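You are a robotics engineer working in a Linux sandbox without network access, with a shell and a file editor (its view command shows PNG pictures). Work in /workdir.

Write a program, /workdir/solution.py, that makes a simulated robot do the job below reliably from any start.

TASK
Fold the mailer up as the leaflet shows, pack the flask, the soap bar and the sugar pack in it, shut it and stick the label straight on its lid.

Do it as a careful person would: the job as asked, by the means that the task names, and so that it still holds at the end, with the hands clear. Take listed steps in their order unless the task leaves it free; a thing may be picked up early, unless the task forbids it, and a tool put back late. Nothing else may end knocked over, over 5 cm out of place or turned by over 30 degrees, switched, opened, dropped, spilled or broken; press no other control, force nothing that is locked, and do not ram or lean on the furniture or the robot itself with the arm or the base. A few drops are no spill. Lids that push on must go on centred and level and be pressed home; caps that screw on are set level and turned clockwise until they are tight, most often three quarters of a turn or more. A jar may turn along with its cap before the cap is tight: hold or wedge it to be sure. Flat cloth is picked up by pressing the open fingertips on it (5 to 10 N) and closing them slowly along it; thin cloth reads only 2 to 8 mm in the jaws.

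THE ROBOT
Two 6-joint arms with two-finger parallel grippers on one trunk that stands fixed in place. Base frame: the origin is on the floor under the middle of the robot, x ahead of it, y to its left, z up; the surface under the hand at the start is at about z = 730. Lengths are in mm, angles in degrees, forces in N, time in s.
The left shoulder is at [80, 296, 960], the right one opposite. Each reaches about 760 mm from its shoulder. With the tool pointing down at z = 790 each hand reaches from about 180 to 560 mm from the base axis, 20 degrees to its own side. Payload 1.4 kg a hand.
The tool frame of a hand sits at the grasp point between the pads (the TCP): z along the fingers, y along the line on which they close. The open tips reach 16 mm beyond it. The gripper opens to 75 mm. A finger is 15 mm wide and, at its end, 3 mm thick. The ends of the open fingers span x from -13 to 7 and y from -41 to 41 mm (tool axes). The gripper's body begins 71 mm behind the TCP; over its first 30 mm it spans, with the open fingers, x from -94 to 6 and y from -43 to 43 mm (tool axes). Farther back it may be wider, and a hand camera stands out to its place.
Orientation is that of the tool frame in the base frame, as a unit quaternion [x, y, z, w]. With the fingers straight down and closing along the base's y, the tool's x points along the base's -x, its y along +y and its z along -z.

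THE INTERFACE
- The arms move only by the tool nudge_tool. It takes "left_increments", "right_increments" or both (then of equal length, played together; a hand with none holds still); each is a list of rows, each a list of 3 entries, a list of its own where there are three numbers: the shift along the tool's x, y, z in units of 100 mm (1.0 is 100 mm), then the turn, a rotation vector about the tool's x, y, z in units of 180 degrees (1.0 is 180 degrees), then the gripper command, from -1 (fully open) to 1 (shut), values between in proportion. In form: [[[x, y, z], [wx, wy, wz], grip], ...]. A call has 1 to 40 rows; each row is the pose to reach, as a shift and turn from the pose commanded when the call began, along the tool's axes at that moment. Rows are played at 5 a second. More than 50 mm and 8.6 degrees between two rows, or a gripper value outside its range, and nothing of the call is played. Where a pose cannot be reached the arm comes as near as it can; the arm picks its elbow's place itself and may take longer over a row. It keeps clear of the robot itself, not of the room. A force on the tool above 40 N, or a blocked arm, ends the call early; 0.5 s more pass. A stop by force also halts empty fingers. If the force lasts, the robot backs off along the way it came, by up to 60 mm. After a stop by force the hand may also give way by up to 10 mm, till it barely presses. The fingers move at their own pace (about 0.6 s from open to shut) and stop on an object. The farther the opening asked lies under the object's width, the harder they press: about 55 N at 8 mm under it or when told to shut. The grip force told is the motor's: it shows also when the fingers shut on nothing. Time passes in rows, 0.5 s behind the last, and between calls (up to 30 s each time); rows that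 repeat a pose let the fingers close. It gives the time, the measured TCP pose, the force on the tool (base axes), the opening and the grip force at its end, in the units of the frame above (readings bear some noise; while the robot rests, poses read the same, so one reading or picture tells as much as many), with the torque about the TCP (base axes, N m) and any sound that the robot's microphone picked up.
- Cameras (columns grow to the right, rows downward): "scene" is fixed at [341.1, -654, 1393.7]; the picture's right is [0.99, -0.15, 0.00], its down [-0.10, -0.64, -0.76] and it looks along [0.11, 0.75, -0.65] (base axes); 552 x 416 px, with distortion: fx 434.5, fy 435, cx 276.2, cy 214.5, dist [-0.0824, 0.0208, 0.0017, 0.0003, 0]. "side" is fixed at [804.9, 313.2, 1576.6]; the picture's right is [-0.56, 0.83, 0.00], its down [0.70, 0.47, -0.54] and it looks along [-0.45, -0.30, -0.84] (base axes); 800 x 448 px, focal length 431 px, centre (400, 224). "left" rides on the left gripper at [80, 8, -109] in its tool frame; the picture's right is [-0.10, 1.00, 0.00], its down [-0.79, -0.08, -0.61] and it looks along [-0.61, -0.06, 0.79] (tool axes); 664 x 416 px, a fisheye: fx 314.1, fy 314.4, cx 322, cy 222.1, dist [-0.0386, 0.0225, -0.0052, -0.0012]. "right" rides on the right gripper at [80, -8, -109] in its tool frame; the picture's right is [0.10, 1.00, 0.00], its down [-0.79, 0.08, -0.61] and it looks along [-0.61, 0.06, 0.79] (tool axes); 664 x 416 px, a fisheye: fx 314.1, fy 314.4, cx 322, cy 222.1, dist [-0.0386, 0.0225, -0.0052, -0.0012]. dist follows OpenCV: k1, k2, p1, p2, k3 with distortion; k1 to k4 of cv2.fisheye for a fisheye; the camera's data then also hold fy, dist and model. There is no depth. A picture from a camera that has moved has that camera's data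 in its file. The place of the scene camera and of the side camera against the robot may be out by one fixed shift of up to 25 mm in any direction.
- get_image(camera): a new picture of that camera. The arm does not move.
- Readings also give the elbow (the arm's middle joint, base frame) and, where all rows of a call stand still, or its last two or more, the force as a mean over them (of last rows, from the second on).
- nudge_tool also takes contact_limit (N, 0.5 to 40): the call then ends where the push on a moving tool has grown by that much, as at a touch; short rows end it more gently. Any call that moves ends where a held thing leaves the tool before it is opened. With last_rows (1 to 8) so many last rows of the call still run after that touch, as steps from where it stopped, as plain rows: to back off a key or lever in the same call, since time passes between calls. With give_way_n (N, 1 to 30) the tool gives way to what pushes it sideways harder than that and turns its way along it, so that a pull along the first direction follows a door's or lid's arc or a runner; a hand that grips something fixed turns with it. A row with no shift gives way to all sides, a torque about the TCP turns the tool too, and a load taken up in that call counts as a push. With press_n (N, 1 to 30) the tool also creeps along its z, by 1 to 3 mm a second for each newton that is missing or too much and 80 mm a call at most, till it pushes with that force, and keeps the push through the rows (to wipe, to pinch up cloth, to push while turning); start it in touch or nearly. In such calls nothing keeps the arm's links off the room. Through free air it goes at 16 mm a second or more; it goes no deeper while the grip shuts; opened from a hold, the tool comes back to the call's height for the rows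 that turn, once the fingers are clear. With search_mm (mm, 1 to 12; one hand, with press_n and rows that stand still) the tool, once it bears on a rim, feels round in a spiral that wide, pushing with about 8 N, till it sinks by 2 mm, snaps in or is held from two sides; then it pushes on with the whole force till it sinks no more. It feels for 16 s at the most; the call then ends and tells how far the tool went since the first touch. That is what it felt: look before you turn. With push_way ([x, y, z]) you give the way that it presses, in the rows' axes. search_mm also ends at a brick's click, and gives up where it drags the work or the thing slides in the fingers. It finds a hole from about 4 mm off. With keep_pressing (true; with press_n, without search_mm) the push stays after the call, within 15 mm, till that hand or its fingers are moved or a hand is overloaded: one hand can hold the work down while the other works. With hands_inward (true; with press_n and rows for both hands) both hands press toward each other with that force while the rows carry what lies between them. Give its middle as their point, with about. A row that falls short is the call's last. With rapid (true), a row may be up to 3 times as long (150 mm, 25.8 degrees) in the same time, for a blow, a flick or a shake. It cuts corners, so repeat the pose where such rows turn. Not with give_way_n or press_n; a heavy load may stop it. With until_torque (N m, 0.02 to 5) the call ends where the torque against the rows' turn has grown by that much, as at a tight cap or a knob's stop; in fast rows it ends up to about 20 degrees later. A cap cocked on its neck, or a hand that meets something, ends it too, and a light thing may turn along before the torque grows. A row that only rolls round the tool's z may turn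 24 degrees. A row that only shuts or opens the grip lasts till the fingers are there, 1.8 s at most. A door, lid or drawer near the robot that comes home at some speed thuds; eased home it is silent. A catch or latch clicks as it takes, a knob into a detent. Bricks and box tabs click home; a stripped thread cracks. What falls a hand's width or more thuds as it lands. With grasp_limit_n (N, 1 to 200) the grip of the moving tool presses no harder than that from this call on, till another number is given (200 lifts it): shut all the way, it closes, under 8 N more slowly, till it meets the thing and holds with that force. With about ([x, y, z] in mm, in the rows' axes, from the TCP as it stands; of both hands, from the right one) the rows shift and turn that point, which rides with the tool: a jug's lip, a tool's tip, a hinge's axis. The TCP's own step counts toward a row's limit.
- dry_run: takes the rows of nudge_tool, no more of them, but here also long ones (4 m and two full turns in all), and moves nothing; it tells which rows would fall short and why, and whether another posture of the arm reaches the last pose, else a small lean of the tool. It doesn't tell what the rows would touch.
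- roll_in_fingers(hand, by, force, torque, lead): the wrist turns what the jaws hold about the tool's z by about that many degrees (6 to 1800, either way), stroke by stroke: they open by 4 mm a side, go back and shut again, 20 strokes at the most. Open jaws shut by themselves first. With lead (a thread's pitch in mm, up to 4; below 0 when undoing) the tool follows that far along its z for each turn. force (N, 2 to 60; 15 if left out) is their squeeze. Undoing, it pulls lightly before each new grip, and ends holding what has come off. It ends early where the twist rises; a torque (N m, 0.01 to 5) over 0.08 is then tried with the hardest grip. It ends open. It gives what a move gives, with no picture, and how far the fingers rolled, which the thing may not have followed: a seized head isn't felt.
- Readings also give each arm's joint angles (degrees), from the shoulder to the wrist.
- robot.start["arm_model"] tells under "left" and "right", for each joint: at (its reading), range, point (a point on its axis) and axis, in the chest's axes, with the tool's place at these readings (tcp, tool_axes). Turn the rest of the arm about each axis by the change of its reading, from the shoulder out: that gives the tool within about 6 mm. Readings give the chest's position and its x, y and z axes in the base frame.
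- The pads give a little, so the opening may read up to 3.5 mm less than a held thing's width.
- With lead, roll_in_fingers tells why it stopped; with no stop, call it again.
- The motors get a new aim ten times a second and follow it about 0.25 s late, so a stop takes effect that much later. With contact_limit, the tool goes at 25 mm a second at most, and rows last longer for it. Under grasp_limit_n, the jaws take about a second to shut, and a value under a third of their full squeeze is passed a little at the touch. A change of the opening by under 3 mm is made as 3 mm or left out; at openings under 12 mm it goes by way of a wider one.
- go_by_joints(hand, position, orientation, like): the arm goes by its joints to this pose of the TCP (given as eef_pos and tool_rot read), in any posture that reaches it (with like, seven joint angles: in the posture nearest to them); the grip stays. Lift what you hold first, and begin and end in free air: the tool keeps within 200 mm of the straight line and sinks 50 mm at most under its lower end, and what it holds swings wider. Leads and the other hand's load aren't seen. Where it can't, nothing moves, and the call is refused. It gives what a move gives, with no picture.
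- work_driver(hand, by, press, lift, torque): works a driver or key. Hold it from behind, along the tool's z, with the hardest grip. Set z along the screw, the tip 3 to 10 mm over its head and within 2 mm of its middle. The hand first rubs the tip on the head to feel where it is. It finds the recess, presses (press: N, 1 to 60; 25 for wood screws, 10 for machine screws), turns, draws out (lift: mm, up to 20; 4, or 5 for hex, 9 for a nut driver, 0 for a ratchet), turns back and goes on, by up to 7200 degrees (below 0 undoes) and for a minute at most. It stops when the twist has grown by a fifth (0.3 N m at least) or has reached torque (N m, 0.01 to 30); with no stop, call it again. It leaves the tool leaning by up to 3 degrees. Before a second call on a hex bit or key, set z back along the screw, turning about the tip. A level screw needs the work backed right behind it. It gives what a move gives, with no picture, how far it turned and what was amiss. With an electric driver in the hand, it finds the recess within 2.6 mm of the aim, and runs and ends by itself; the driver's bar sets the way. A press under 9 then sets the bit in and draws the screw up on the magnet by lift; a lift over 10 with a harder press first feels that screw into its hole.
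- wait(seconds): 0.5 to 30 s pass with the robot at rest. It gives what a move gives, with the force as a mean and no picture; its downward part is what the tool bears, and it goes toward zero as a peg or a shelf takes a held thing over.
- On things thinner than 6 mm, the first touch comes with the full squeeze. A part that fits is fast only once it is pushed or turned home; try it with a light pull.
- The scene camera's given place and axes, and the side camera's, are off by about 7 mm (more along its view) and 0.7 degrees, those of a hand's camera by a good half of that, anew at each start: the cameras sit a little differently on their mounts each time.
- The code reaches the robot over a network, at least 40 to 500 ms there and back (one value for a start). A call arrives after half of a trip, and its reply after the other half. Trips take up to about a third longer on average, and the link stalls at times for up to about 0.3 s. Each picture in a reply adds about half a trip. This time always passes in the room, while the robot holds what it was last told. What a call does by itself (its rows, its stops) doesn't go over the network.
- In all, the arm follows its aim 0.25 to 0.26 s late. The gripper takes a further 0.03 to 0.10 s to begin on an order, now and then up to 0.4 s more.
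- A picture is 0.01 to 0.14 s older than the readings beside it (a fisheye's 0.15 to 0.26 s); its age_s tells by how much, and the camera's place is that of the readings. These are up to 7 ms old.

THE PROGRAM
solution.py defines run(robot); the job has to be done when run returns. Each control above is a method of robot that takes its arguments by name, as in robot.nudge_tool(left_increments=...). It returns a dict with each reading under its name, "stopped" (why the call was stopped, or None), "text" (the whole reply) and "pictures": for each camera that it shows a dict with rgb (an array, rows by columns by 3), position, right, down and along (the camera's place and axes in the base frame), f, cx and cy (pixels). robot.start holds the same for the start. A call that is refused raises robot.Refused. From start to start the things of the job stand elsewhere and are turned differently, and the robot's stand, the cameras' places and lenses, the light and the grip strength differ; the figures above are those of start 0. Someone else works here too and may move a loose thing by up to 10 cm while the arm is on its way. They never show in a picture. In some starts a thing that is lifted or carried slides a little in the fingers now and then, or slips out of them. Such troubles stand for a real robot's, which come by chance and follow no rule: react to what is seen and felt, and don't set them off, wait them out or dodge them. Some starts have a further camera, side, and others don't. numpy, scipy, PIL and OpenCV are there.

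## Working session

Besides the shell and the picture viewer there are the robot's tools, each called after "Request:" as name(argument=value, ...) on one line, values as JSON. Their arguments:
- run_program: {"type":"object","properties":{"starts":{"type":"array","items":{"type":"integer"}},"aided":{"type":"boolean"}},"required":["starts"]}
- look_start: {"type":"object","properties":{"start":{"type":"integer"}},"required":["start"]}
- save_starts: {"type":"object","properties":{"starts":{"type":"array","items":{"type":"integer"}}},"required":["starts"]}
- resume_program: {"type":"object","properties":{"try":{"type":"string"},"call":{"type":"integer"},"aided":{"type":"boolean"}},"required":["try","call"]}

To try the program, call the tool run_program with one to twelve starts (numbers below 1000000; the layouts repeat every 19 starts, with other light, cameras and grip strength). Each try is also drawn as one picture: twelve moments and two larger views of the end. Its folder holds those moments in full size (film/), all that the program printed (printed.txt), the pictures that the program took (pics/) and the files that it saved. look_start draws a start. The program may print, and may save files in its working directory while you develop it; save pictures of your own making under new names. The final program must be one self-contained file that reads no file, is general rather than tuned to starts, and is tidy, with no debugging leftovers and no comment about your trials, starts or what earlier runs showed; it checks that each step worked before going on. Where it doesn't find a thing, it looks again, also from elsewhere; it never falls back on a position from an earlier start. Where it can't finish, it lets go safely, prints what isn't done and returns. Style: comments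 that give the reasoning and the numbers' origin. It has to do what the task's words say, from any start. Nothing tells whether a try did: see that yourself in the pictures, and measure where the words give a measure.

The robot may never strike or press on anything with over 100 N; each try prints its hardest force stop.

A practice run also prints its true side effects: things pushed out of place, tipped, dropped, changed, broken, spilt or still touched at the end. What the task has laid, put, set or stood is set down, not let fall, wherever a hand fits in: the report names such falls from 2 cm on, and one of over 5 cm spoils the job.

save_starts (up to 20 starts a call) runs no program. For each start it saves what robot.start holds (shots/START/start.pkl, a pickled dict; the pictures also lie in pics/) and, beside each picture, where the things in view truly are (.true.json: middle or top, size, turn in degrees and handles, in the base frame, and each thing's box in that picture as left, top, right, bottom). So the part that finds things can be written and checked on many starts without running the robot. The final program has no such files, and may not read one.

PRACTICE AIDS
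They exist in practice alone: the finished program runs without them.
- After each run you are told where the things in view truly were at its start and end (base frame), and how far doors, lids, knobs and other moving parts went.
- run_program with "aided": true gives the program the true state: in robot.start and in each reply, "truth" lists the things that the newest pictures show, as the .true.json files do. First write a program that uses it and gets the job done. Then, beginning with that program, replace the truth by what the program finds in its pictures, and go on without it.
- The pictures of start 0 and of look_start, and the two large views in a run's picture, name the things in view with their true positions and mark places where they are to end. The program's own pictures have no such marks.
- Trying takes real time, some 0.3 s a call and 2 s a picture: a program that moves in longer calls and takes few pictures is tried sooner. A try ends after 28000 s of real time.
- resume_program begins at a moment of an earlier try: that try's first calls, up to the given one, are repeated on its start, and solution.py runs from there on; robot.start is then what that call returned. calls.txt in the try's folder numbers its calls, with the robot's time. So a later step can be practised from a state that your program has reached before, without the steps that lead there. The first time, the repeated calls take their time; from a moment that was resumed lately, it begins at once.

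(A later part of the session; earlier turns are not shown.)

View /workdir/v/a.png

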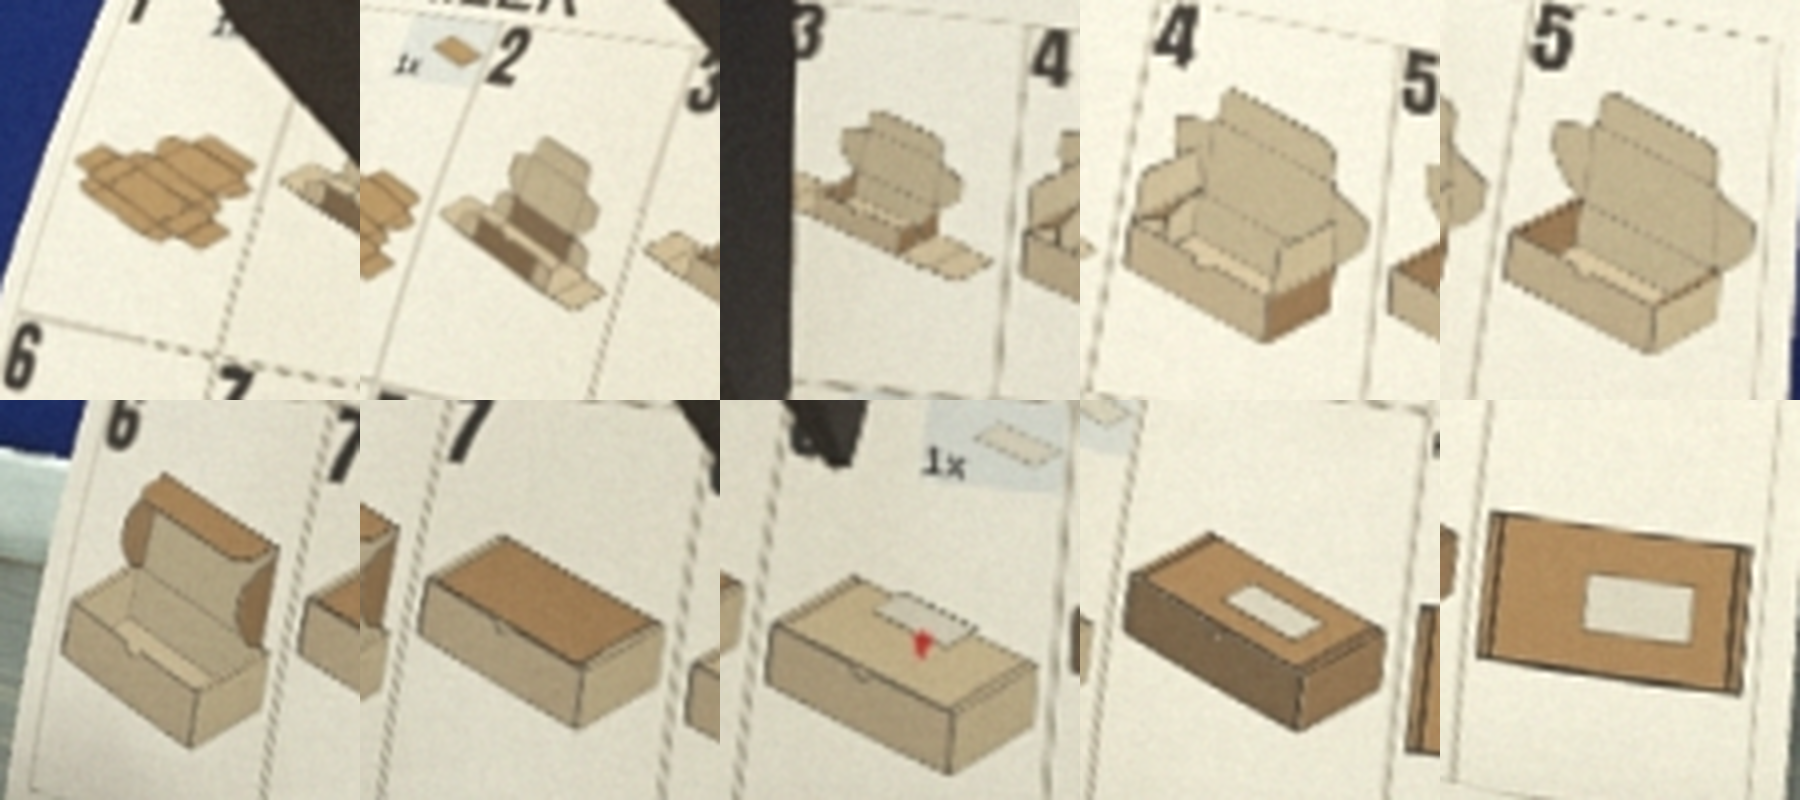

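```bash
cd /workdir; mkdir -p src exp
cat > src/base.py <<'E'
import numpy as np
import cv2
from scipy.spatial.transform import Rotation
from scipy.optimize import least_squares

HANDS = ('left', 'right')
TABLE = 730.0


def rot(axis, deg):
    return Rotation.from_euler(axis, deg, degrees=True).as_matrix()


def pose(p=(0, 0, 0), R=None):
    T = np.eye(4)
    T[:3, 3] = p
    if R is not None:
        T[:3, :3] = R
    return T


def inv(T):
    return pose(-T[:3, :3].T @ T[:3, 3], T[:3, :3].T)


def apply(T, pts):
    return np.asarray(pts, float) @ T[:3, :3].T + T[:3, 3]


def rotvec(R):
    return Rotation.from_matrix(R).as_rotvec()


def from_rotvec(w):
    return cv2.Rodrigues(np.asarray(w, float))[0]


def unit(v):
    v = np.asarray(v, float)
    return v / np.linalg.norm(v)


def between(A, B, t):
    R = A[:3, :3] @ from_rotvec(t * rotvec(A[:3, :3].T @ B[:3, :3]))
    return pose(A[:3, 3] + t * (B[:3, 3] - A[:3, 3]), R)


def gap(A, B):
    return np.linalg.norm(A[:3, 3] - B[:3, 3]), np.degrees(np.linalg.norm(rotvec(A[:3, :3].T @ B[:3, :3])))


DOWN = np.diag([-1.0, 1.0, -1.0])


class Kin:
    """One arm's chain, from robot.start['arm_model']."""
    USED = [0, 1, 3, 4, 5, 6]

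    def __init__(self, start, hand):
        m = start['arm_model'][hand]
        chest = np.array(start['chest position'], float)
        self.at = np.array(m['at'])[self.USED]
        self.range = np.array(m['range'])[self.USED]
        self.point = np.array(m['point'])[self.USED] + chest
        self.axis = np.array([unit(a) for a in np.array(m['axis'])[self.USED]])
        self.home = pose(np.array(m['tcp']) + chest, Rotation.from_matrix(np.array(m['tool_axes']).T).as_matrix())

    def chain(self, q):
        T = np.eye(4)
        points, axes = [], []
        for a, p, d in zip(self.axis, self.point, np.radians(q - self.at)):
            points.append(T[:3, :3] @ p + T[:3, 3])
            axes.append(T[:3, :3] @ a)
            R = from_rotvec(a * d)
            T = T @ pose(p - R @ p, R)
        return T @ self.home, np.array(points), np.array(axes)

    def fk(self, q):
        return self.chain(q)[0]

    def jac(self, q):
        T, p, a = self.chain(q)
        return T, np.vstack([np.cross(a, T[:3, 3] - p).T, a.T])

    def ik(self, T, q):
        q = np.array(q, float)
        for _ in range(40):
            now, J = self.jac(q)
            e = np.r_[T[:3, 3] - now[:3, 3], 200 * rotvec(T[:3, :3] @ now[:3, :3].T)]
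            if np.linalg.norm(e) < 0.02:
                break
            J[3:] *= 200
            step = np.degrees(np.linalg.solve(J.T @ J + 9 * np.eye(6), J.T @ e))
            q = np.clip(q + step / max(1, np.abs(step).max() / 25), self.range[:, 0], self.range[:, 1])
        return q, np.linalg.norm(e)
E
cat > src/dev.py <<'E'

import pickle, json, time
class Dev:
    """development wrapper: logs all calls"""
    def __init__(s, robot):
        s.r = robot; s.start = robot.start; s.Refused = robot.Refused; s.log = []; s.n = 0; s.txt = open('log.txt', 'w'); s.extra = {}
        s.log.append(('start', {}, s.slim(robot.start), {}))
    def slim(s, r):
        return r
    def say(s, *a):
        print(f'[{s.n}]', *a, file=s.txt); s.txt.flush()
    def __getattr__(s, name):
        f = getattr(s.r, name)
        def call(**kw):
            r = f(**kw); s.n += 1
            s.log.append((name, kw, s.slim(r), dict(s.extra)))
            return r
        return call
    def save(s):
        pickle.dump(s.log, open('log.pkl', 'wb'))
E
cat > exp/e1.py <<'E'

class Bot:
    def __init__(s, robot):
        s.r = robot; st = robot.start; s.last = st
        s.kin = {h: Kin(st, h) for h in HANDS}
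        s.cmd = {h: s.read(h) for h in HANDS}
        s.grip = {h: -1 for h in HANDS}
    def read(s, h): return pose(s.last[h+'_eef_pos'], Rotation.from_quat(s.last[h+'_tool_rot']).as_matrix())
    def q(s, h): return np.array(s.last[h+'_joint angles'])[Kin.USED]
    def go(s, h, T, grip=None, step=30, **kw):
        if grip is not None: s.grip[h] = grip
        q, e = s.kin[h].ik(T, s.q(h))
        if e > 0.5 or (np.minimum(q - s.kin[h].range[:,0], s.kin[h].range[:,1]-q) < 4).any() or q[2] < 28:
            s.r.say('unreachable', h, T[:3,3], q.round(0)); return False
        A = s.cmd[h]; d, a = gap(A, T)
        n = int(max(d/step, a/8))+1
        rows = []
        for i in range(n):
            D = inv(A) @ between(A, T, (i+1)/n)
            rows.append([(D[:3,3]/100).tolist(), (rotvec(D[:3,:3])/np.pi).tolist(), s.grip[h]])
        rows += [rows[-1]]*2
        s.cmd[h] = T
        s.r.extra = {k: v.copy() for k, v in s.cmd.items()}
        s.last = s.r.nudge_tool(**{h+'_increments': rows}, **kw)
        odd = [l for l in s.last['text'].split('\n') if l.split(':')[0] not in s.last]
        s.r.say(h, T[:3,3].round(1), (s.read(h)[:3,3]-T[:3,3]).round(1), round(gap(T, s.read(h))[1],1), s.last[h+'_force'], s.last['stopped'], odd)
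        return True
    def pic(s, c):
        return s.r.get_image(camera=c)

def ori(yaw, pitch=0, side=0):
    return rot('z', yaw) @ rot('y', -pitch) @ rot('x', side) @ DOWN

def run(robot):
    robot = Dev(robot)
    try:
        b = Bot(robot)
        rng = np.random.default_rng(1)
        b.go('left', pose([300, 420, 980], ori(0)))
        for h, sg in (('right', -1), ('left', 1)):
            k = 0
            while k < 22:
                p = [rng.uniform(280, 500), sg*rng.uniform(-60, 150), rng.uniform(790, 930)]
                az = np.degrees(np.arctan2(p[1]-sg*300, p[0]-60))
                T = pose(p, rot('z', az) @ rot('y', -rng.uniform(-15, 25)) @ rot('x', rng.uniform(-20, 20)) @ rot('z', rng.uniform(-70, 70)) @ DOWN)
                if b.go(h, T):
                    b.pic(h); k += 1
            b.go(h, pose([300, sg*200, 980], ori(0)))
            b.go(h, pose([300, sg*420, 980], ori(0)))
        b.pic('side'); b.pic('scene')
        b.go('left', pose([400, 130, 900], ori(0)))
        for yaw in (0, -45, -90, -110, 45, 90):
            b.go('right', pose([400, -140, 900], ori(90, 15)))
            b.go('left', pose([400, 110, 860], ori(yaw)))
            b.pic('right')
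        b.go('left', pose([400, 110, 860], ori(-90)), grip=1)
        b.pic('right'); b.pic('left')
        b.go('left', pose([400, 110, 860], ori(0)), grip=1)
        b.pic('right')
    finally:
        robot.save()
E
cat src/base.py src/dev.py exp/e1.py > solution.py
```

```text
(no output)
```

Request:
run_program(starts=[0], aided=true)

```text
start 0: the program ran to its end; ended at 173 s after 119 calls; force stops 0; side effects: none; picture: runs/004_start0/film.png
truly, at the start (base frame, mm): mailer middle [371.0, 35.0, 731.0], turned -127.0 degrees; flask middle [413.0, 320.0, 740.0], turned -149.0 degrees; mailer inside top [374.0, 33.0, 733.0], turned -127.0 degrees; soap bar middle [638.0, 232.0, 740.0], turned -177.0 degrees; sugar pack middle [545.0, 276.0, 740.0], turned 113.0 degrees; label middle [491.0, -295.0, 805.0], turned -98.0 degrees; mailer right outer wall middle [290.0, -72.0, 731.0], turned to -0.0 degrees (shut 90.0, open 0.0); mailer right wall top middle [268.0, -100.0, 731.0], turned to 0.0 degrees (shut 90.0, open 0.0); mailer right front ear middle [224.0, -12.0, 731.0], turned to -0.0 degrees (shut 90.0, open 0.0); mailer right inner wall middle [248.0, -128.0, 731.0], turned to 0.0 degrees (shut 90.0, open 0.0); mailer left front ear middle [376.0, 190.0, 731.0], turned to -0.0 degrees (shut 90.0, open 0.0); mailer right back ear middle [366.0, -119.0, 731.0], turned to 0.0 degrees (shut 90.0, open 0.0); mailer front wall middle [299.0, 90.0, 731.0], turned to 0.0 degrees (shut 90.0, open 0.0); mailer left outer wall middle [453.0, 143.0, 731.0], turned to -0.0 degrees (shut 90.0, open 0.0); mailer left wall top middle [474.0, 171.0, 731.0], turned to 0.0 degrees (shut 90.0, open 0.0); mailer back wall middle [443.0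, -20.0, 731.0], turned to -0.0 degrees (shut 90.0, open 0.0)
truly, at the end (base frame, mm): mailer middle [371.0, 35.0, 731.0], turned -127.0 degrees; flask middle [413.0, 320.0, 740.0], turned -149.0 degrees; mailer inside top [374.0, 33.0, 733.0], turned -127.0 degrees; soap bar middle [638.0, 232.0, 740.0], turned -177.0 degrees; sugar pack middle [545.0, 276.0, 740.0], turned 113.0 degrees; label middle [491.0, -295.0, 805.0], turned -98.0 degrees; mailer left outer wall middle [453.0, 143.0, 731.0], turned to -0.0 degrees (shut 90.0, open 0.0); mailer left front ear middle [376.0, 190.0, 731.0], turned to -0.0 degrees (shut 90.0, open 0.0); mailer left wall top middle [474.0, 171.0, 731.0], turned to 0.0 degrees (shut 90.0, open 0.0); mailer front wall middle [299.0, 90.0, 731.0], turned to 0.0 degrees (shut 90.0, open 0.0); mailer right back ear middle [366.0, -119.0, 731.0], turned to 0.0 degrees (shut 90.0, open 0.0); mailer right lid wing middle [445.0, -165.0, 731.0], turned to 0.0 degrees (shut 90.0, open 0.0); mailer left back ear middle [518.0, 82.0, 731.0], turned to 0.0 degrees (shut 90.0, open 0.0); mailer left inner wall middle [494.0, 198.0, 731.0], turned to 0.0 degrees (shut 90.0, open 0.0); mailer back wall middle [443.0, -20.0, 731.0], turned to -0.0 degrees (shut 90.0, open 0.0); mailer right outer wall middle [290.0, -72.0, 731.0], turned to -0.0 degrees (shut 90.0, open 0.0)
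truly, parts that move: mailer right outer wall turns from 90 (shut) to 0 (open) degrees: -0 at the start, -0 to -0 on the way, -0 at the end; mailer right wall top turns from 90 (shut) to 0 (open) degrees: 0 at the start, 0 to 0 on the way, 0 at the end; mailer right front ear turns from 90 (shut) to 0 (open) degrees: -0 at the start, -0 to -0 on the way, -0 at the end; mailer right inner wall turns from 90 (shut) to 0 (open) degrees: 0 at the start, 0 to 0 on the way, 0 at the end; mailer left front ear turns from 90 (shut) to 0 (open) degrees: -0 at the start, -0 to -0 on the way, -0 at the end; mailer right back ear turns from 90 (shut) to 0 (open) degrees: 0 at the start, 0 to 0 on the way, 0 at the end; mailer front wall turns from 90 (shut) to 0 (open) degrees: 0 at the start, 0 to 0 on the way, 0 at the end; mailer left outer wall turns from 90 (shut) to 0 (open) degrees: -0 at the start, -0 to -0 on the way, -0 at the end
```

```bash
cd /workdir/runs/004_start0; ls; grep -v unreach log.txt | cut -c1-150 | awk 'NR%3==0'; python3 - <<'E'
import pickle,cv2,numpy as np
L=pickle.load(open('log.pkl','rb'))
ims=[list(r['pictures'].values())[0]['rgb'][::-1,::-1,::-1] for n,k,r,x in L if n=='get_image']
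sel=ims[-9:]
cv2.imwrite('/workdir/v/a.png',np.vstack([np.hstack(sel[i*3:i*3+3]) for i in range(3)]))
print([ (n,list(r.keys()),r['text']) for n,k,r,x in L if n=='get_image'][0])
E
```

```text
calls.txt
film
film.png
log.pkl
log.txt
pics
printed.txt
solution.py
[4] right [ 352.5 -105.6  832.4] [-2.1  0.5 -0.2] 1.3 [-3.9, -4.8, 0.8] None []
[10] right [288.7 -51.  854.3] [ 6.1 -2.3 -5.1] 0.6 [4.5, 4.0, -0.2] None []
[16] right [322.1  42.9 909.7] [-2.2 -0.9  2.7] 1.9 [-7.0, -6.0, -1.6] None []
[22] right [303.3 -73.  843.3] [3.6 3.  6.7] 1.3 [0.1, 1.5, 2.6] None []
[28] right [ 493.8 -102.7  900.8] [ -1.6  -0.6 -11.1] 1.6 [-2.6, -1.0, -2.6] None []
[34] right [492.3 -24.3 831.3] [0.  0.5 7.2] 2.0 [-9.3, -9.1, -0.3] None []
[40] right [ 324.3 -147.5  896.2] [-0.2  1.1 -5.1] 1.8 [5.9, 4.1, 1.3] None []
[46] right [ 300. -200.  980.] [ 2.4  5.3 -2.6] 0.9 [2.8, 2.1, 1.7] None []
[50] left [308.1 -13.3 868.7] [-0.4 -2.7  6.9] 1.8 [-3.0, 5.8, -0.7] None []
[56] left [314.   47.2 810.2] [-3.2  2.3 -6.2] 2.3 [3.5, -3.9, -1.4] None []
[62] left [306.   15.7 803.1] [ 0.6  7.6 -8. ] 2.2 [5.0, -4.5, -1.4] None []
[68] left [327.6  27.1 854.9] [-3.5 -0.8 -3.7] 2.0 [4.5, -4.2, -0.5] None []
[74] left [419.   69.4 794.5] [-3.6 -2.4  2.4] 1.8 [-5.8, 3.7, 1.2] None []
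[80] left [341.   55.6 868. ] [-1.1 -0.7  3.5] 1.5 [-6.8, 5.3, -1.4] None []
[86] left [339.8  61.  902.8] [-1.3  2.4 -6.1] 2.1 [7.5, -4.5, 0.8] None []
[92] left [300. 200. 980.] [ 6.6 -4.  -1.1] 1.2 [4.6, -2.3, 1.3] None []
[97] right [ 400. -140.  900.] [-6.7 -7.4  0. ] 1.3 [-6.5, -2.6, -1.9] None []
[101] left [400. 110. 860.] [-0.7  0.5  6.6] 1.6 [-0.8, 1.0, 1.9] None []
[106] right [ 400. -140.  900.] [-6.6 -7.4  0. ] 1.3 [-5.9, -2.7, -1.0] None []
[110] left [400. 110. 860.] [-5.2 -2.2 -7.7] 2.4 [6.5, -3.4, -0.3] None []
[115] left [400. 110. 860.] [-1.7  3.2 -7.6] 2.2 [7.0, -4.3, -0.1] None []
('get_image', ['stopped', 'text', 'taken', 'truth', 'pictures'], 'taken')
```

View /workdir/v/a.png

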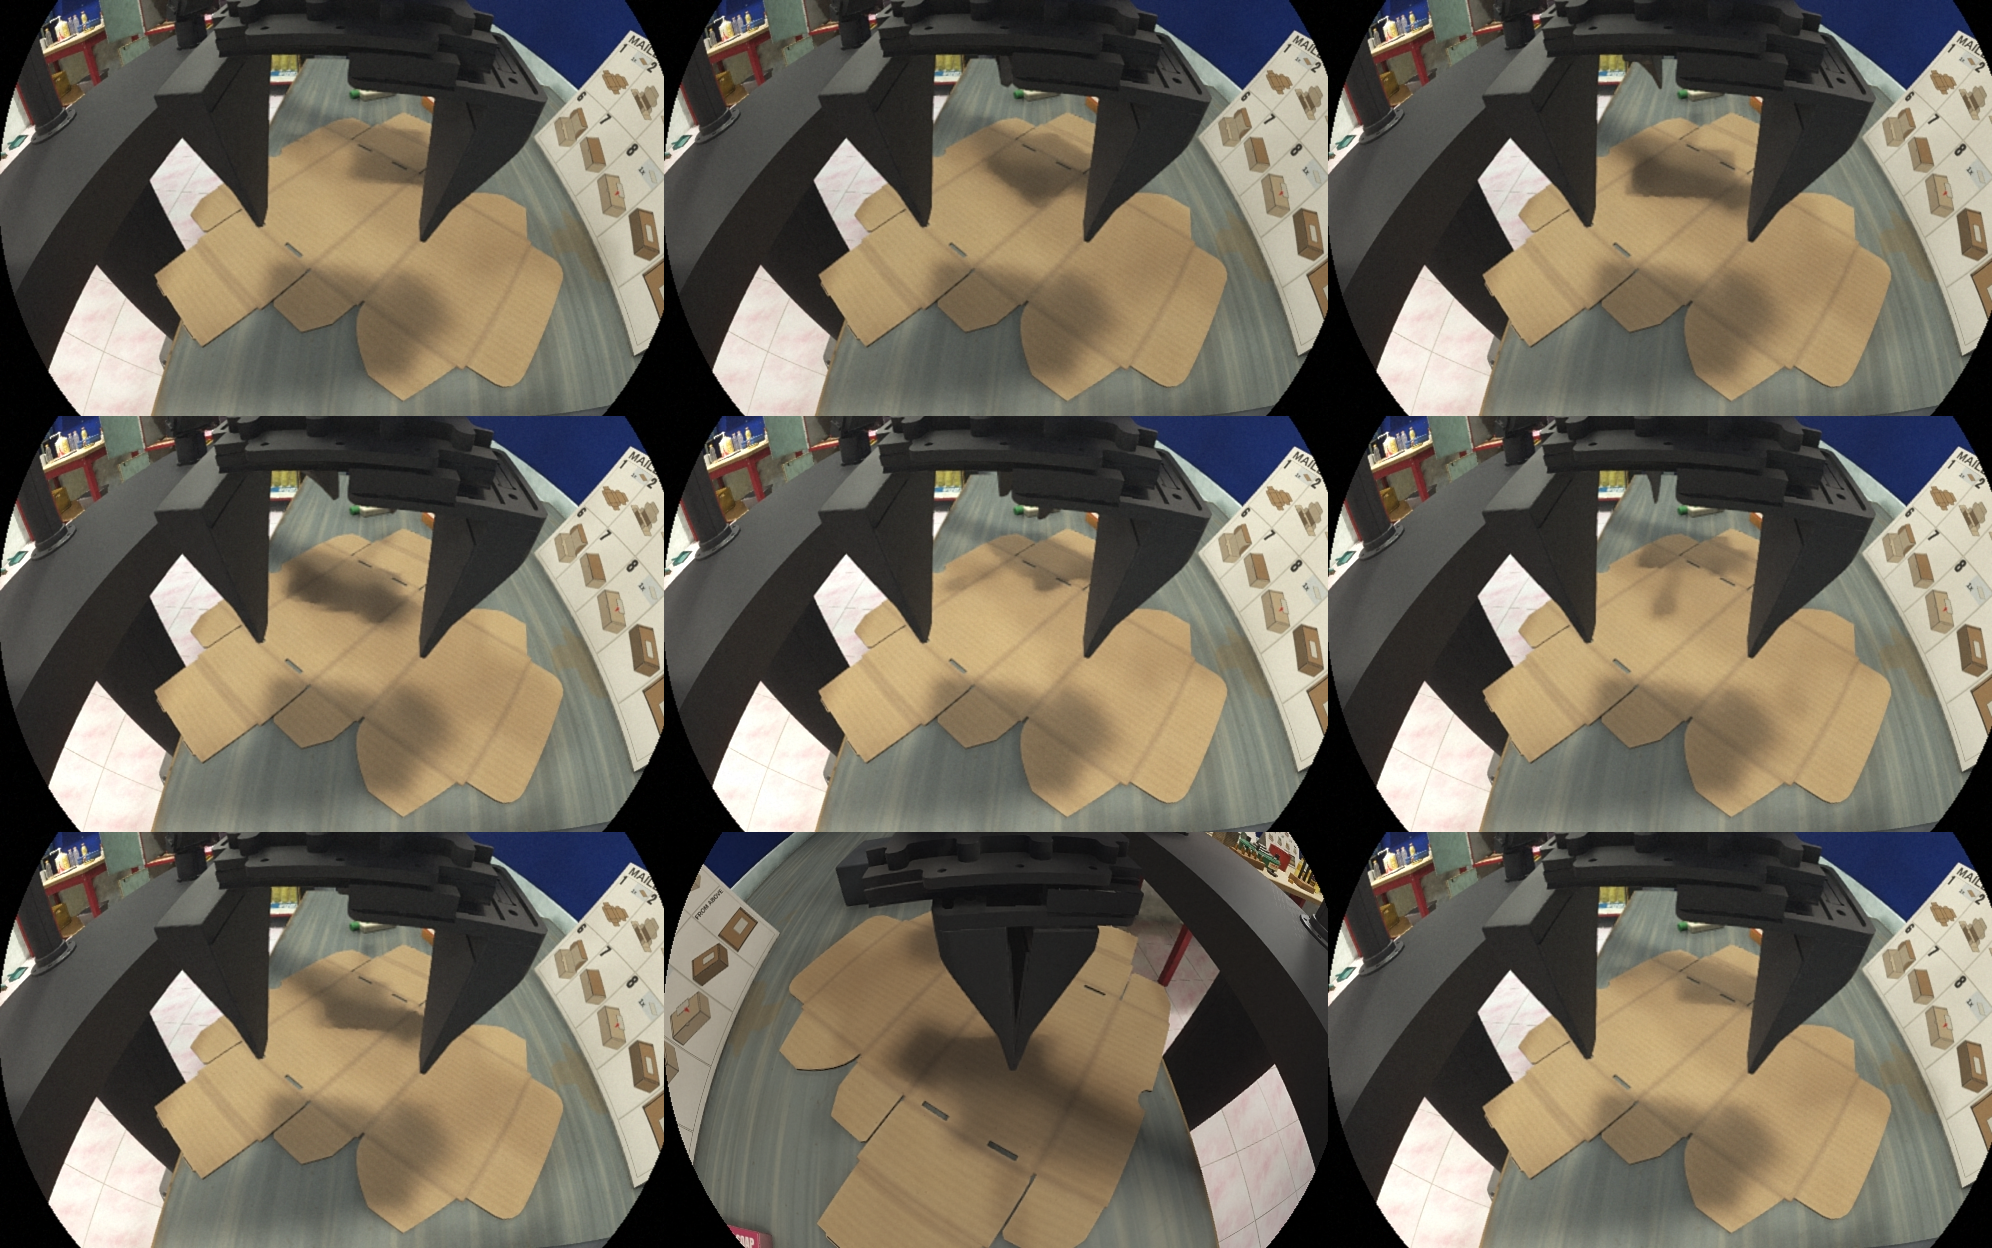

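```bash
cd /workdir; cat > tools/an1.py <<'E'
import sys; sys.path.insert(0,'/workdir/src')
from base import *
import pickle
np.set_printoptions(precision=2,suppress=True,linewidth=170)
L=pickle.load(open(sys.argv[1],'rb'))
st=L[0][2]
for h in HANDS:
    K=Kin(st,h); qp=K.at.copy(); rows=[]
    for n,k,r,x in L:
        if n!='nudge_tool' or h+'_increments' not in k: continue
        q=np.array(r[h+'_joint angles'])[Kin.USED]
        T=pose(r[h+'_eef_pos'],Rotation.from_quat(r[h+'_tool_rot']).as_matrix())
        F,J=K.jac(q)
        qm,_=K.ik(T,q); qc,_=K.ik(x[h],q)
        tau=J.T@np.r_[np.array(r[h+'_force'])/1000,r[h+'_moment']]
        rows.append(np.r_[qc-qm,tau,q-qp,gap(F,T)]); qp=q
    R=np.array(rows)
    print(h,'fk err',R[:,-2:].max(0))
    for j in range(6):
        m=np.abs(R[:,12+j])>3
        s=np.sign(R[m,12+j]); e=R[m,j]; t=R[m,6+j]
        A=np.c_[s,np.ones(len(s))]
        c=np.linalg.lstsq(A,e,rcond=None)[0]
        B=np.c_[R[:,j],np.ones(len(R))]; c2=np.linalg.lstsq(B,R[:,6+j],rcond=None)[0]
        print(' j',j,'lag=dir*%.2f%+.2f res %.2f'%(c[0],c[1],(e-A@c).std()),' tau=%.3f*lag%+.3f res %.3f  kp=%.0f'%(c2[0],c2[1],(R[:,6+j]-B@c2).std(),-c2[0]*57.3))
    print(R[:14,:18])
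E
python3 tools/an1.py runs/004_start0/log.pkl
```

```text
left fk err [0.69 0.19]
 j 0 lag=dir*0.23-0.04 res 0.16  tau=-0.580*lag-0.015 res 0.466  kp=33
 j 1 lag=dir*1.13-0.31 res 0.89  tau=0.476*lag+0.122 res 0.506  kp=-27
 j 2 lag=dir*0.84-0.02 res 0.78  tau=-1.829*lag-0.055 res 1.071  kp=105
 j 3 lag=dir*0.85-0.18 res 0.66  tau=0.957*lag+0.325 res 1.381  kp=-55
 j 4 lag=dir*0.69-0.00 res 0.23  tau=-0.056*lag+0.010 res 0.148  kp=3
 j 5 lag=dir*0.88+0.06 res 0.19  tau=-0.024*lag-0.054 res 0.213  kp=1
[[  -0.22    1.01   -1.59    1.05   -0.55   -0.68   -0.25    0.72    2.11    1.13   -0.      0.19  -35.02   -1.87   -6.      7.47    0.14  -34.07]
 [   0.31    1.32   -0.63   -1.36   -0.39    0.87   -0.08    0.7     2.42    1.82    0.15   -0.07   54.3    29.1     1.6   -32.2    -5.4    16.3 ]
 [  -0.03    1.35   -0.43    0.54    0.8     0.89   -0.44    0.76    1.96    1.48    0.07   -0.15   23.      4.    -25.1    21.7    15.7    22.8 ]
 [   0.1    -1.24    1.6    -1.55   -0.36   -0.26    0.17   -0.55   -1.92   -1.17   -0.11    0.19  -22.7   -35.5    51.7   -29.6    -9.8    -2.7 ]
 [   0.12    0.71   -0.77    0.78   -0.88    0.7     0.77    1.14    2.48    1.46    0.12   -0.33   11.5    25.1   -34.1    18.1   -15.1    36.9 ]
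 [   0.13   -1.47    0.77   -1.08    0.32   -1.05    0.04   -0.22   -1.63   -1.12   -0.08   -0.08    2.7    -4.9    24.2   -25.8     5.1  -100.  ]
 [   0.49    1.2    -1.05    0.71    0.37    0.95   -0.3     0.83    2.64    1.8     0.25   -0.42    1.5     8.9   -17.5    13.7     5.9   105.4 ]
 [  -0.43   -2.13    1.41   -1.2     0.76   -1.      1.45   -0.39   -2.22   -1.8    -0.54   -0.21  -11.6     7.8   -20.5     6.8    23.2  -110.8 ]
 [   0.4    -1.47    0.31   -0.88   -0.76    1.13   -0.18   -0.52   -2.19   -1.56    0.19   -0.28   12.1    -7.4    25.1   -11.6   -29.2    19.5 ]
 [   0.2     1.11   -1.91    1.64    0.91   -0.75   -0.13    0.77    1.67    1.13   -0.14    0.26    8.8    -0.1   -21.9    17.7    13.7   -22.8 ]
 [  -0.2     1.22    0.62   -0.5    -0.95   -0.9     0.26   -0.38   -0.      0.23   -0.09    0.13  -25.      2.2    11.5    -3.3   -23.1    -3.  ]
 [  -0.14   -1.12    1.1    -1.44    0.61   -1.16   -0.2    -0.39   -1.97   -1.32    0.01   -0.13   17.    -18.7    23.    -22.8    11.6    -2.3 ]
 [  -0.39    1.79   -1.77    1.34    0.55    1.01   -0.48    1.65    3.52    2.62    0.18    0.07   -2.5    36.2   -48.3     7.5    18.4    44.1 ]
 [   0.38   -1.25    0.52   -0.58   -0.34   -0.71    0.04   -0.01   -1.56   -1.13   -0.01   -0.09    6.2   -34.     50.6   -11.5   -12.8   -34.6 ]]
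right fk err [0.7  0.17]
 j 0 lag=dir*0.35-0.02 res 0.23  tau=-0.459*lag-0.038 res 0.373  kp=26
 j 1 lag=dir*1.13+0.04 res 0.34  tau=0.453*lag+0.266 res 0.782  kp=-26
 j 2 lag=dir*0.70-0.20 res 0.50  tau=-1.580*lag+0.219 res 1.415  kp=91
 j 3 lag=dir*0.59+0.03 res 0.52  tau=0.689*lag+0.859 res 1.464  kp=-39
 j 4 lag=dir*0.78+0.11 res 0.14  tau=0.001*lag+0.002 res 0.126  kp=-0
 j 5 lag=dir*0.79-0.05 res 0.20  tau=-0.183*lag+0.078 res 0.179  kp=10
[[ -0.14   0.13   1.36  -0.79   0.75  -0.8   -0.14  -1.02  -1.22  -0.47   0.     0.09 -17.47   2.37  28.78 -54.6    7.49 -31.05]
 [  0.13   1.03  -1.48   1.35   0.99   0.55  -0.56   0.48   1.96   1.45   0.18  -0.21  10.     8.8  -18.7   30.5    6.1    4.3 ]
 [  0.51   1.35  -1.03   0.57  -0.76  -0.6   -0.58   1.22   3.02   2.27  -0.     0.44  15.9    7.6  -28.1   26.2  -12.8  -79.  ]
 [ -0.44  -0.4   -0.1   -0.54  -0.7    0.62   0.37  -0.73  -1.83  -1.34  -0.03  -0.27  -5.4   -0.1    5.9  -24.    -4.     5.1 ]
 [  0.65  -0.66  -0.08   0.87  -0.62   0.93  -0.08  -0.67  -1.94  -1.47   0.21  -0.3    0.5    0.2    7.7   19.6   -2.5    8.1 ]
 [ -0.37   1.34  -1.34   0.93   0.95   0.62  -0.09   1.94   3.73   3.41  -0.15   0.28  -4.9   12.4  -39.     8.1    4.4   14.7 ]
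 [  0.47  -1.36   0.71  -0.52   0.97   0.59   0.28  -0.5   -2.02  -1.3   -0.07  -0.24   4.   -40.2   71.6  -37.4   15.6    2.4 ]
 [ -0.52   1.31  -1.3    0.77  -0.79   0.93   0.81   1.05   2.97   2.18  -0.13   0.06  -1.5   18.   -33.1    8.8  -30.8   27.6 ]
 [ -0.54   1.42  -1.43   0.75   0.66   0.96   0.9    1.41   3.08   2.2   -0.17  -0.21  -1.9   11.5  -11.3    5.7    0.6   25.2 ]
 [  0.43  -1.43   0.92  -0.6    1.04  -0.95  -0.11  -0.6   -2.25  -1.53   0.02   0.05   1.6  -29.4   39.1  -17.8   31.3  -12.2 ]
 [ -0.24   0.74   0.72  -0.33  -0.65  -0.69   0.28  -0.85  -0.91  -0.21  -0.16   0.13  -7.5    6.4    2.3   -2.5  -22.2   -3.7 ]
 [ -0.23   0.58   0.12   0.02   0.82   0.76   0.16   1.3    3.01   2.25  -0.06  -0.17 -12.1   21.8  -43.8   36.2    7.9   10.6 ]
 [  0.11   0.8    0.17  -1.55   0.84  -0.59  -0.3    1.21   2.96   2.29  -0.12   0.12  29.2    7.7    1.8   -5.6    5.2  -23.  ]
 [ -0.13  -1.39  -0.05   0.15  -0.45  -0.86   0.02   1.35   1.47   0.73  -0.09   0.18 -28.2   -6.7   -1.9   -9.2   -9.1  -48.2 ]]
```

```bash
cd /workdir; cat > src/cam.py <<'E'


class Picture:
    """One camera picture with its lens; T is the camera's pose (x right, y down, z along)."""

    def __init__(self, data, T=None):
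        self.rgb = np.ascontiguousarray(data['rgb'])
        self.f = np.array([data['f'], data.get('fy', data['f'])], float)
        self.c = np.array([data['cx'], data['cy']], float)
        self.model = data.get('model', 'pinhole')
        self.dist = np.array(data.get('dist', np.zeros(5)), float)
        axes = np.array([data['right'], data['down'], data['along']], float).T
        self.given = pose(data['position'], Rotation.from_matrix(axes).as_matrix())
        self.T = self.given if T is None else T
        self.size = np.array(self.rgb.shape[1::-1])

    def pixels(self, pts):
        """Pixels of points given in the camera's frame, and which of them fall in the picture."""
        x, y, z = np.moveaxis(pts, -1, 0)
        k = self.dist
        if self.model == 'fisheye':
            r = np.hypot(x, y) + 1e-9
            t = np.arctan2(r, z)
            ok = t < 1.08
            t2 = np.minimum(t, 1.5) ** 2
            s = t * (1 + t2 * (k[0] + t2 * (k[1] + t2 * (k[2] + t2 * k[3])))) / r
            uv = np.stack([x * s, y * s], -1)
        else:
            ok = z > 10
            x, y = x / np.maximum(z, 10), y / np.maximum(z, 10)
            r2 = np.minimum(x * x + y * y, 1.5)
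            s = 1 + r2 * (k[0] + r2 * (k[1] + r2 * k[4]))
            uv = np.stack([x * s + 2 * k[2] * x * y + k[3] * (r2 + 2 * x * x),
                           y * s + k[2] * (r2 + 2 * y * y) + 2 * k[3] * x * y], -1)
        uv = uv * self.f + self.c
        return uv, ok & np.all((uv >= 0) & (uv <= self.size - 1), -1)

    def project(self, pts, T=None):
        return self.pixels(apply(inv(self.T if T is None else T), pts))

    def rays(self, uv):
        """Unit rays, in the camera's frame, through these pixels."""
        d = (np.asarray(uv, float) - self.c) / self.f
        k = self.dist
        if self.model == 'fisheye':
            r = np.linalg.norm(d, axis=-1) + 1e-9
            t = r.copy()
            for _ in range(6):
                t2 = t * t
                t = r / (1 + t2 * (k[0] + t2 * (k[1] + t2 * (k[2] + t2 * k[3]))))
            return np.concatenate([d * (np.sin(t) / r)[..., None], np.cos(t)[..., None]], -1)
        p = np.concatenate([d, np.ones(d.shape[:-1] + (1,))], -1)
        for _ in range(6):
            p[..., :2] -= ((self.pixels(p * 100)[0] - self.c) / self.f - d)
        return p / np.linalg.norm(p, axis=-1, keepdims=True)

    def on_plane(self, uv, z):
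        """Where the rays through these pixels meet the level plane at height z."""
        d = self.rays(uv) @ self.T[:3, :3].T
        return self.T[:3, 3] + d * ((z - self.T[2, 3]) / np.minimum(d[..., 2:], -1e-3))

    def sample(self, pts, image=None):
        """The picture's colours at a grid of base-frame points, and which of them it shows."""
        uv, ok = self.project(pts)
        uv = uv.astype(np.float32)
        return cv2.remap(self.rgb if image is None else image, uv[..., 0], uv[..., 1], cv2.INTER_LINEAR), ok
E
cat > tools/lib.py <<'E'
import pickle,sys,json,glob,os
import numpy as np
np.set_printoptions(precision=2,suppress=True,linewidth=170)
def _load(*names):
    for n in names: exec(compile(open(f'/workdir/src/{n}.py').read(),f'/workdir/src/{n}.py','exec'),globals())
_load('base','cam')
def log(run):
    return pickle.load(open(glob.glob(f'/workdir/runs/{run:03d}_*/log.pkl')[0],'rb'))
def save(im,name='a'): cv2.imwrite(f'/workdir/v/{name}.png',np.ascontiguousarray(im[...,::-1] if im.ndim==3 else im))
def sheet(ims,n):
    h=max(i.shape[0] for i in ims); w=max(i.shape[1] for i in ims)
    ims=[np.pad(i,((0,h-i.shape[0]),(0,w-i.shape[1]),(0,0))) for i in ims]
    ims+=[ims[0]*0]*(-len(ims)%n)
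    return np.vstack([np.hstack(ims[i:i+n]) for i in range(0,len(ims),n)])
E
python3 - <<'E'
import sys; sys.path.insert(0,'/workdir/tools')
from lib import *
L=log(4)
M=pose([371,35,730],rot('z',-127))
X,Y=np.meshgrid(np.arange(-270,270,0.4),np.arange(320,-150,-0.4))
P=apply(M,np.stack([X,Y,X*0+3],-1))
pics=[(i,list(r['pictures'])[0],Picture(list(r['pictures'].values())[0])) for i,(n,k,r,x) in enumerate(L) if n=='get_image']
p=[p for i,c,p in pics if c=='side'][0]
im,ok=p.sample(P); save(im)
ims=[cv2.resize(p.sample(P)[0]*p.sample(P)[1][...,None],None,fx=.3,fy=.3,interpolation=cv2.INTER_AREA) for i,c,p in pics[:44:3]]
save(sheet(ims,5),'b')
E
```

```text
(no output)
```

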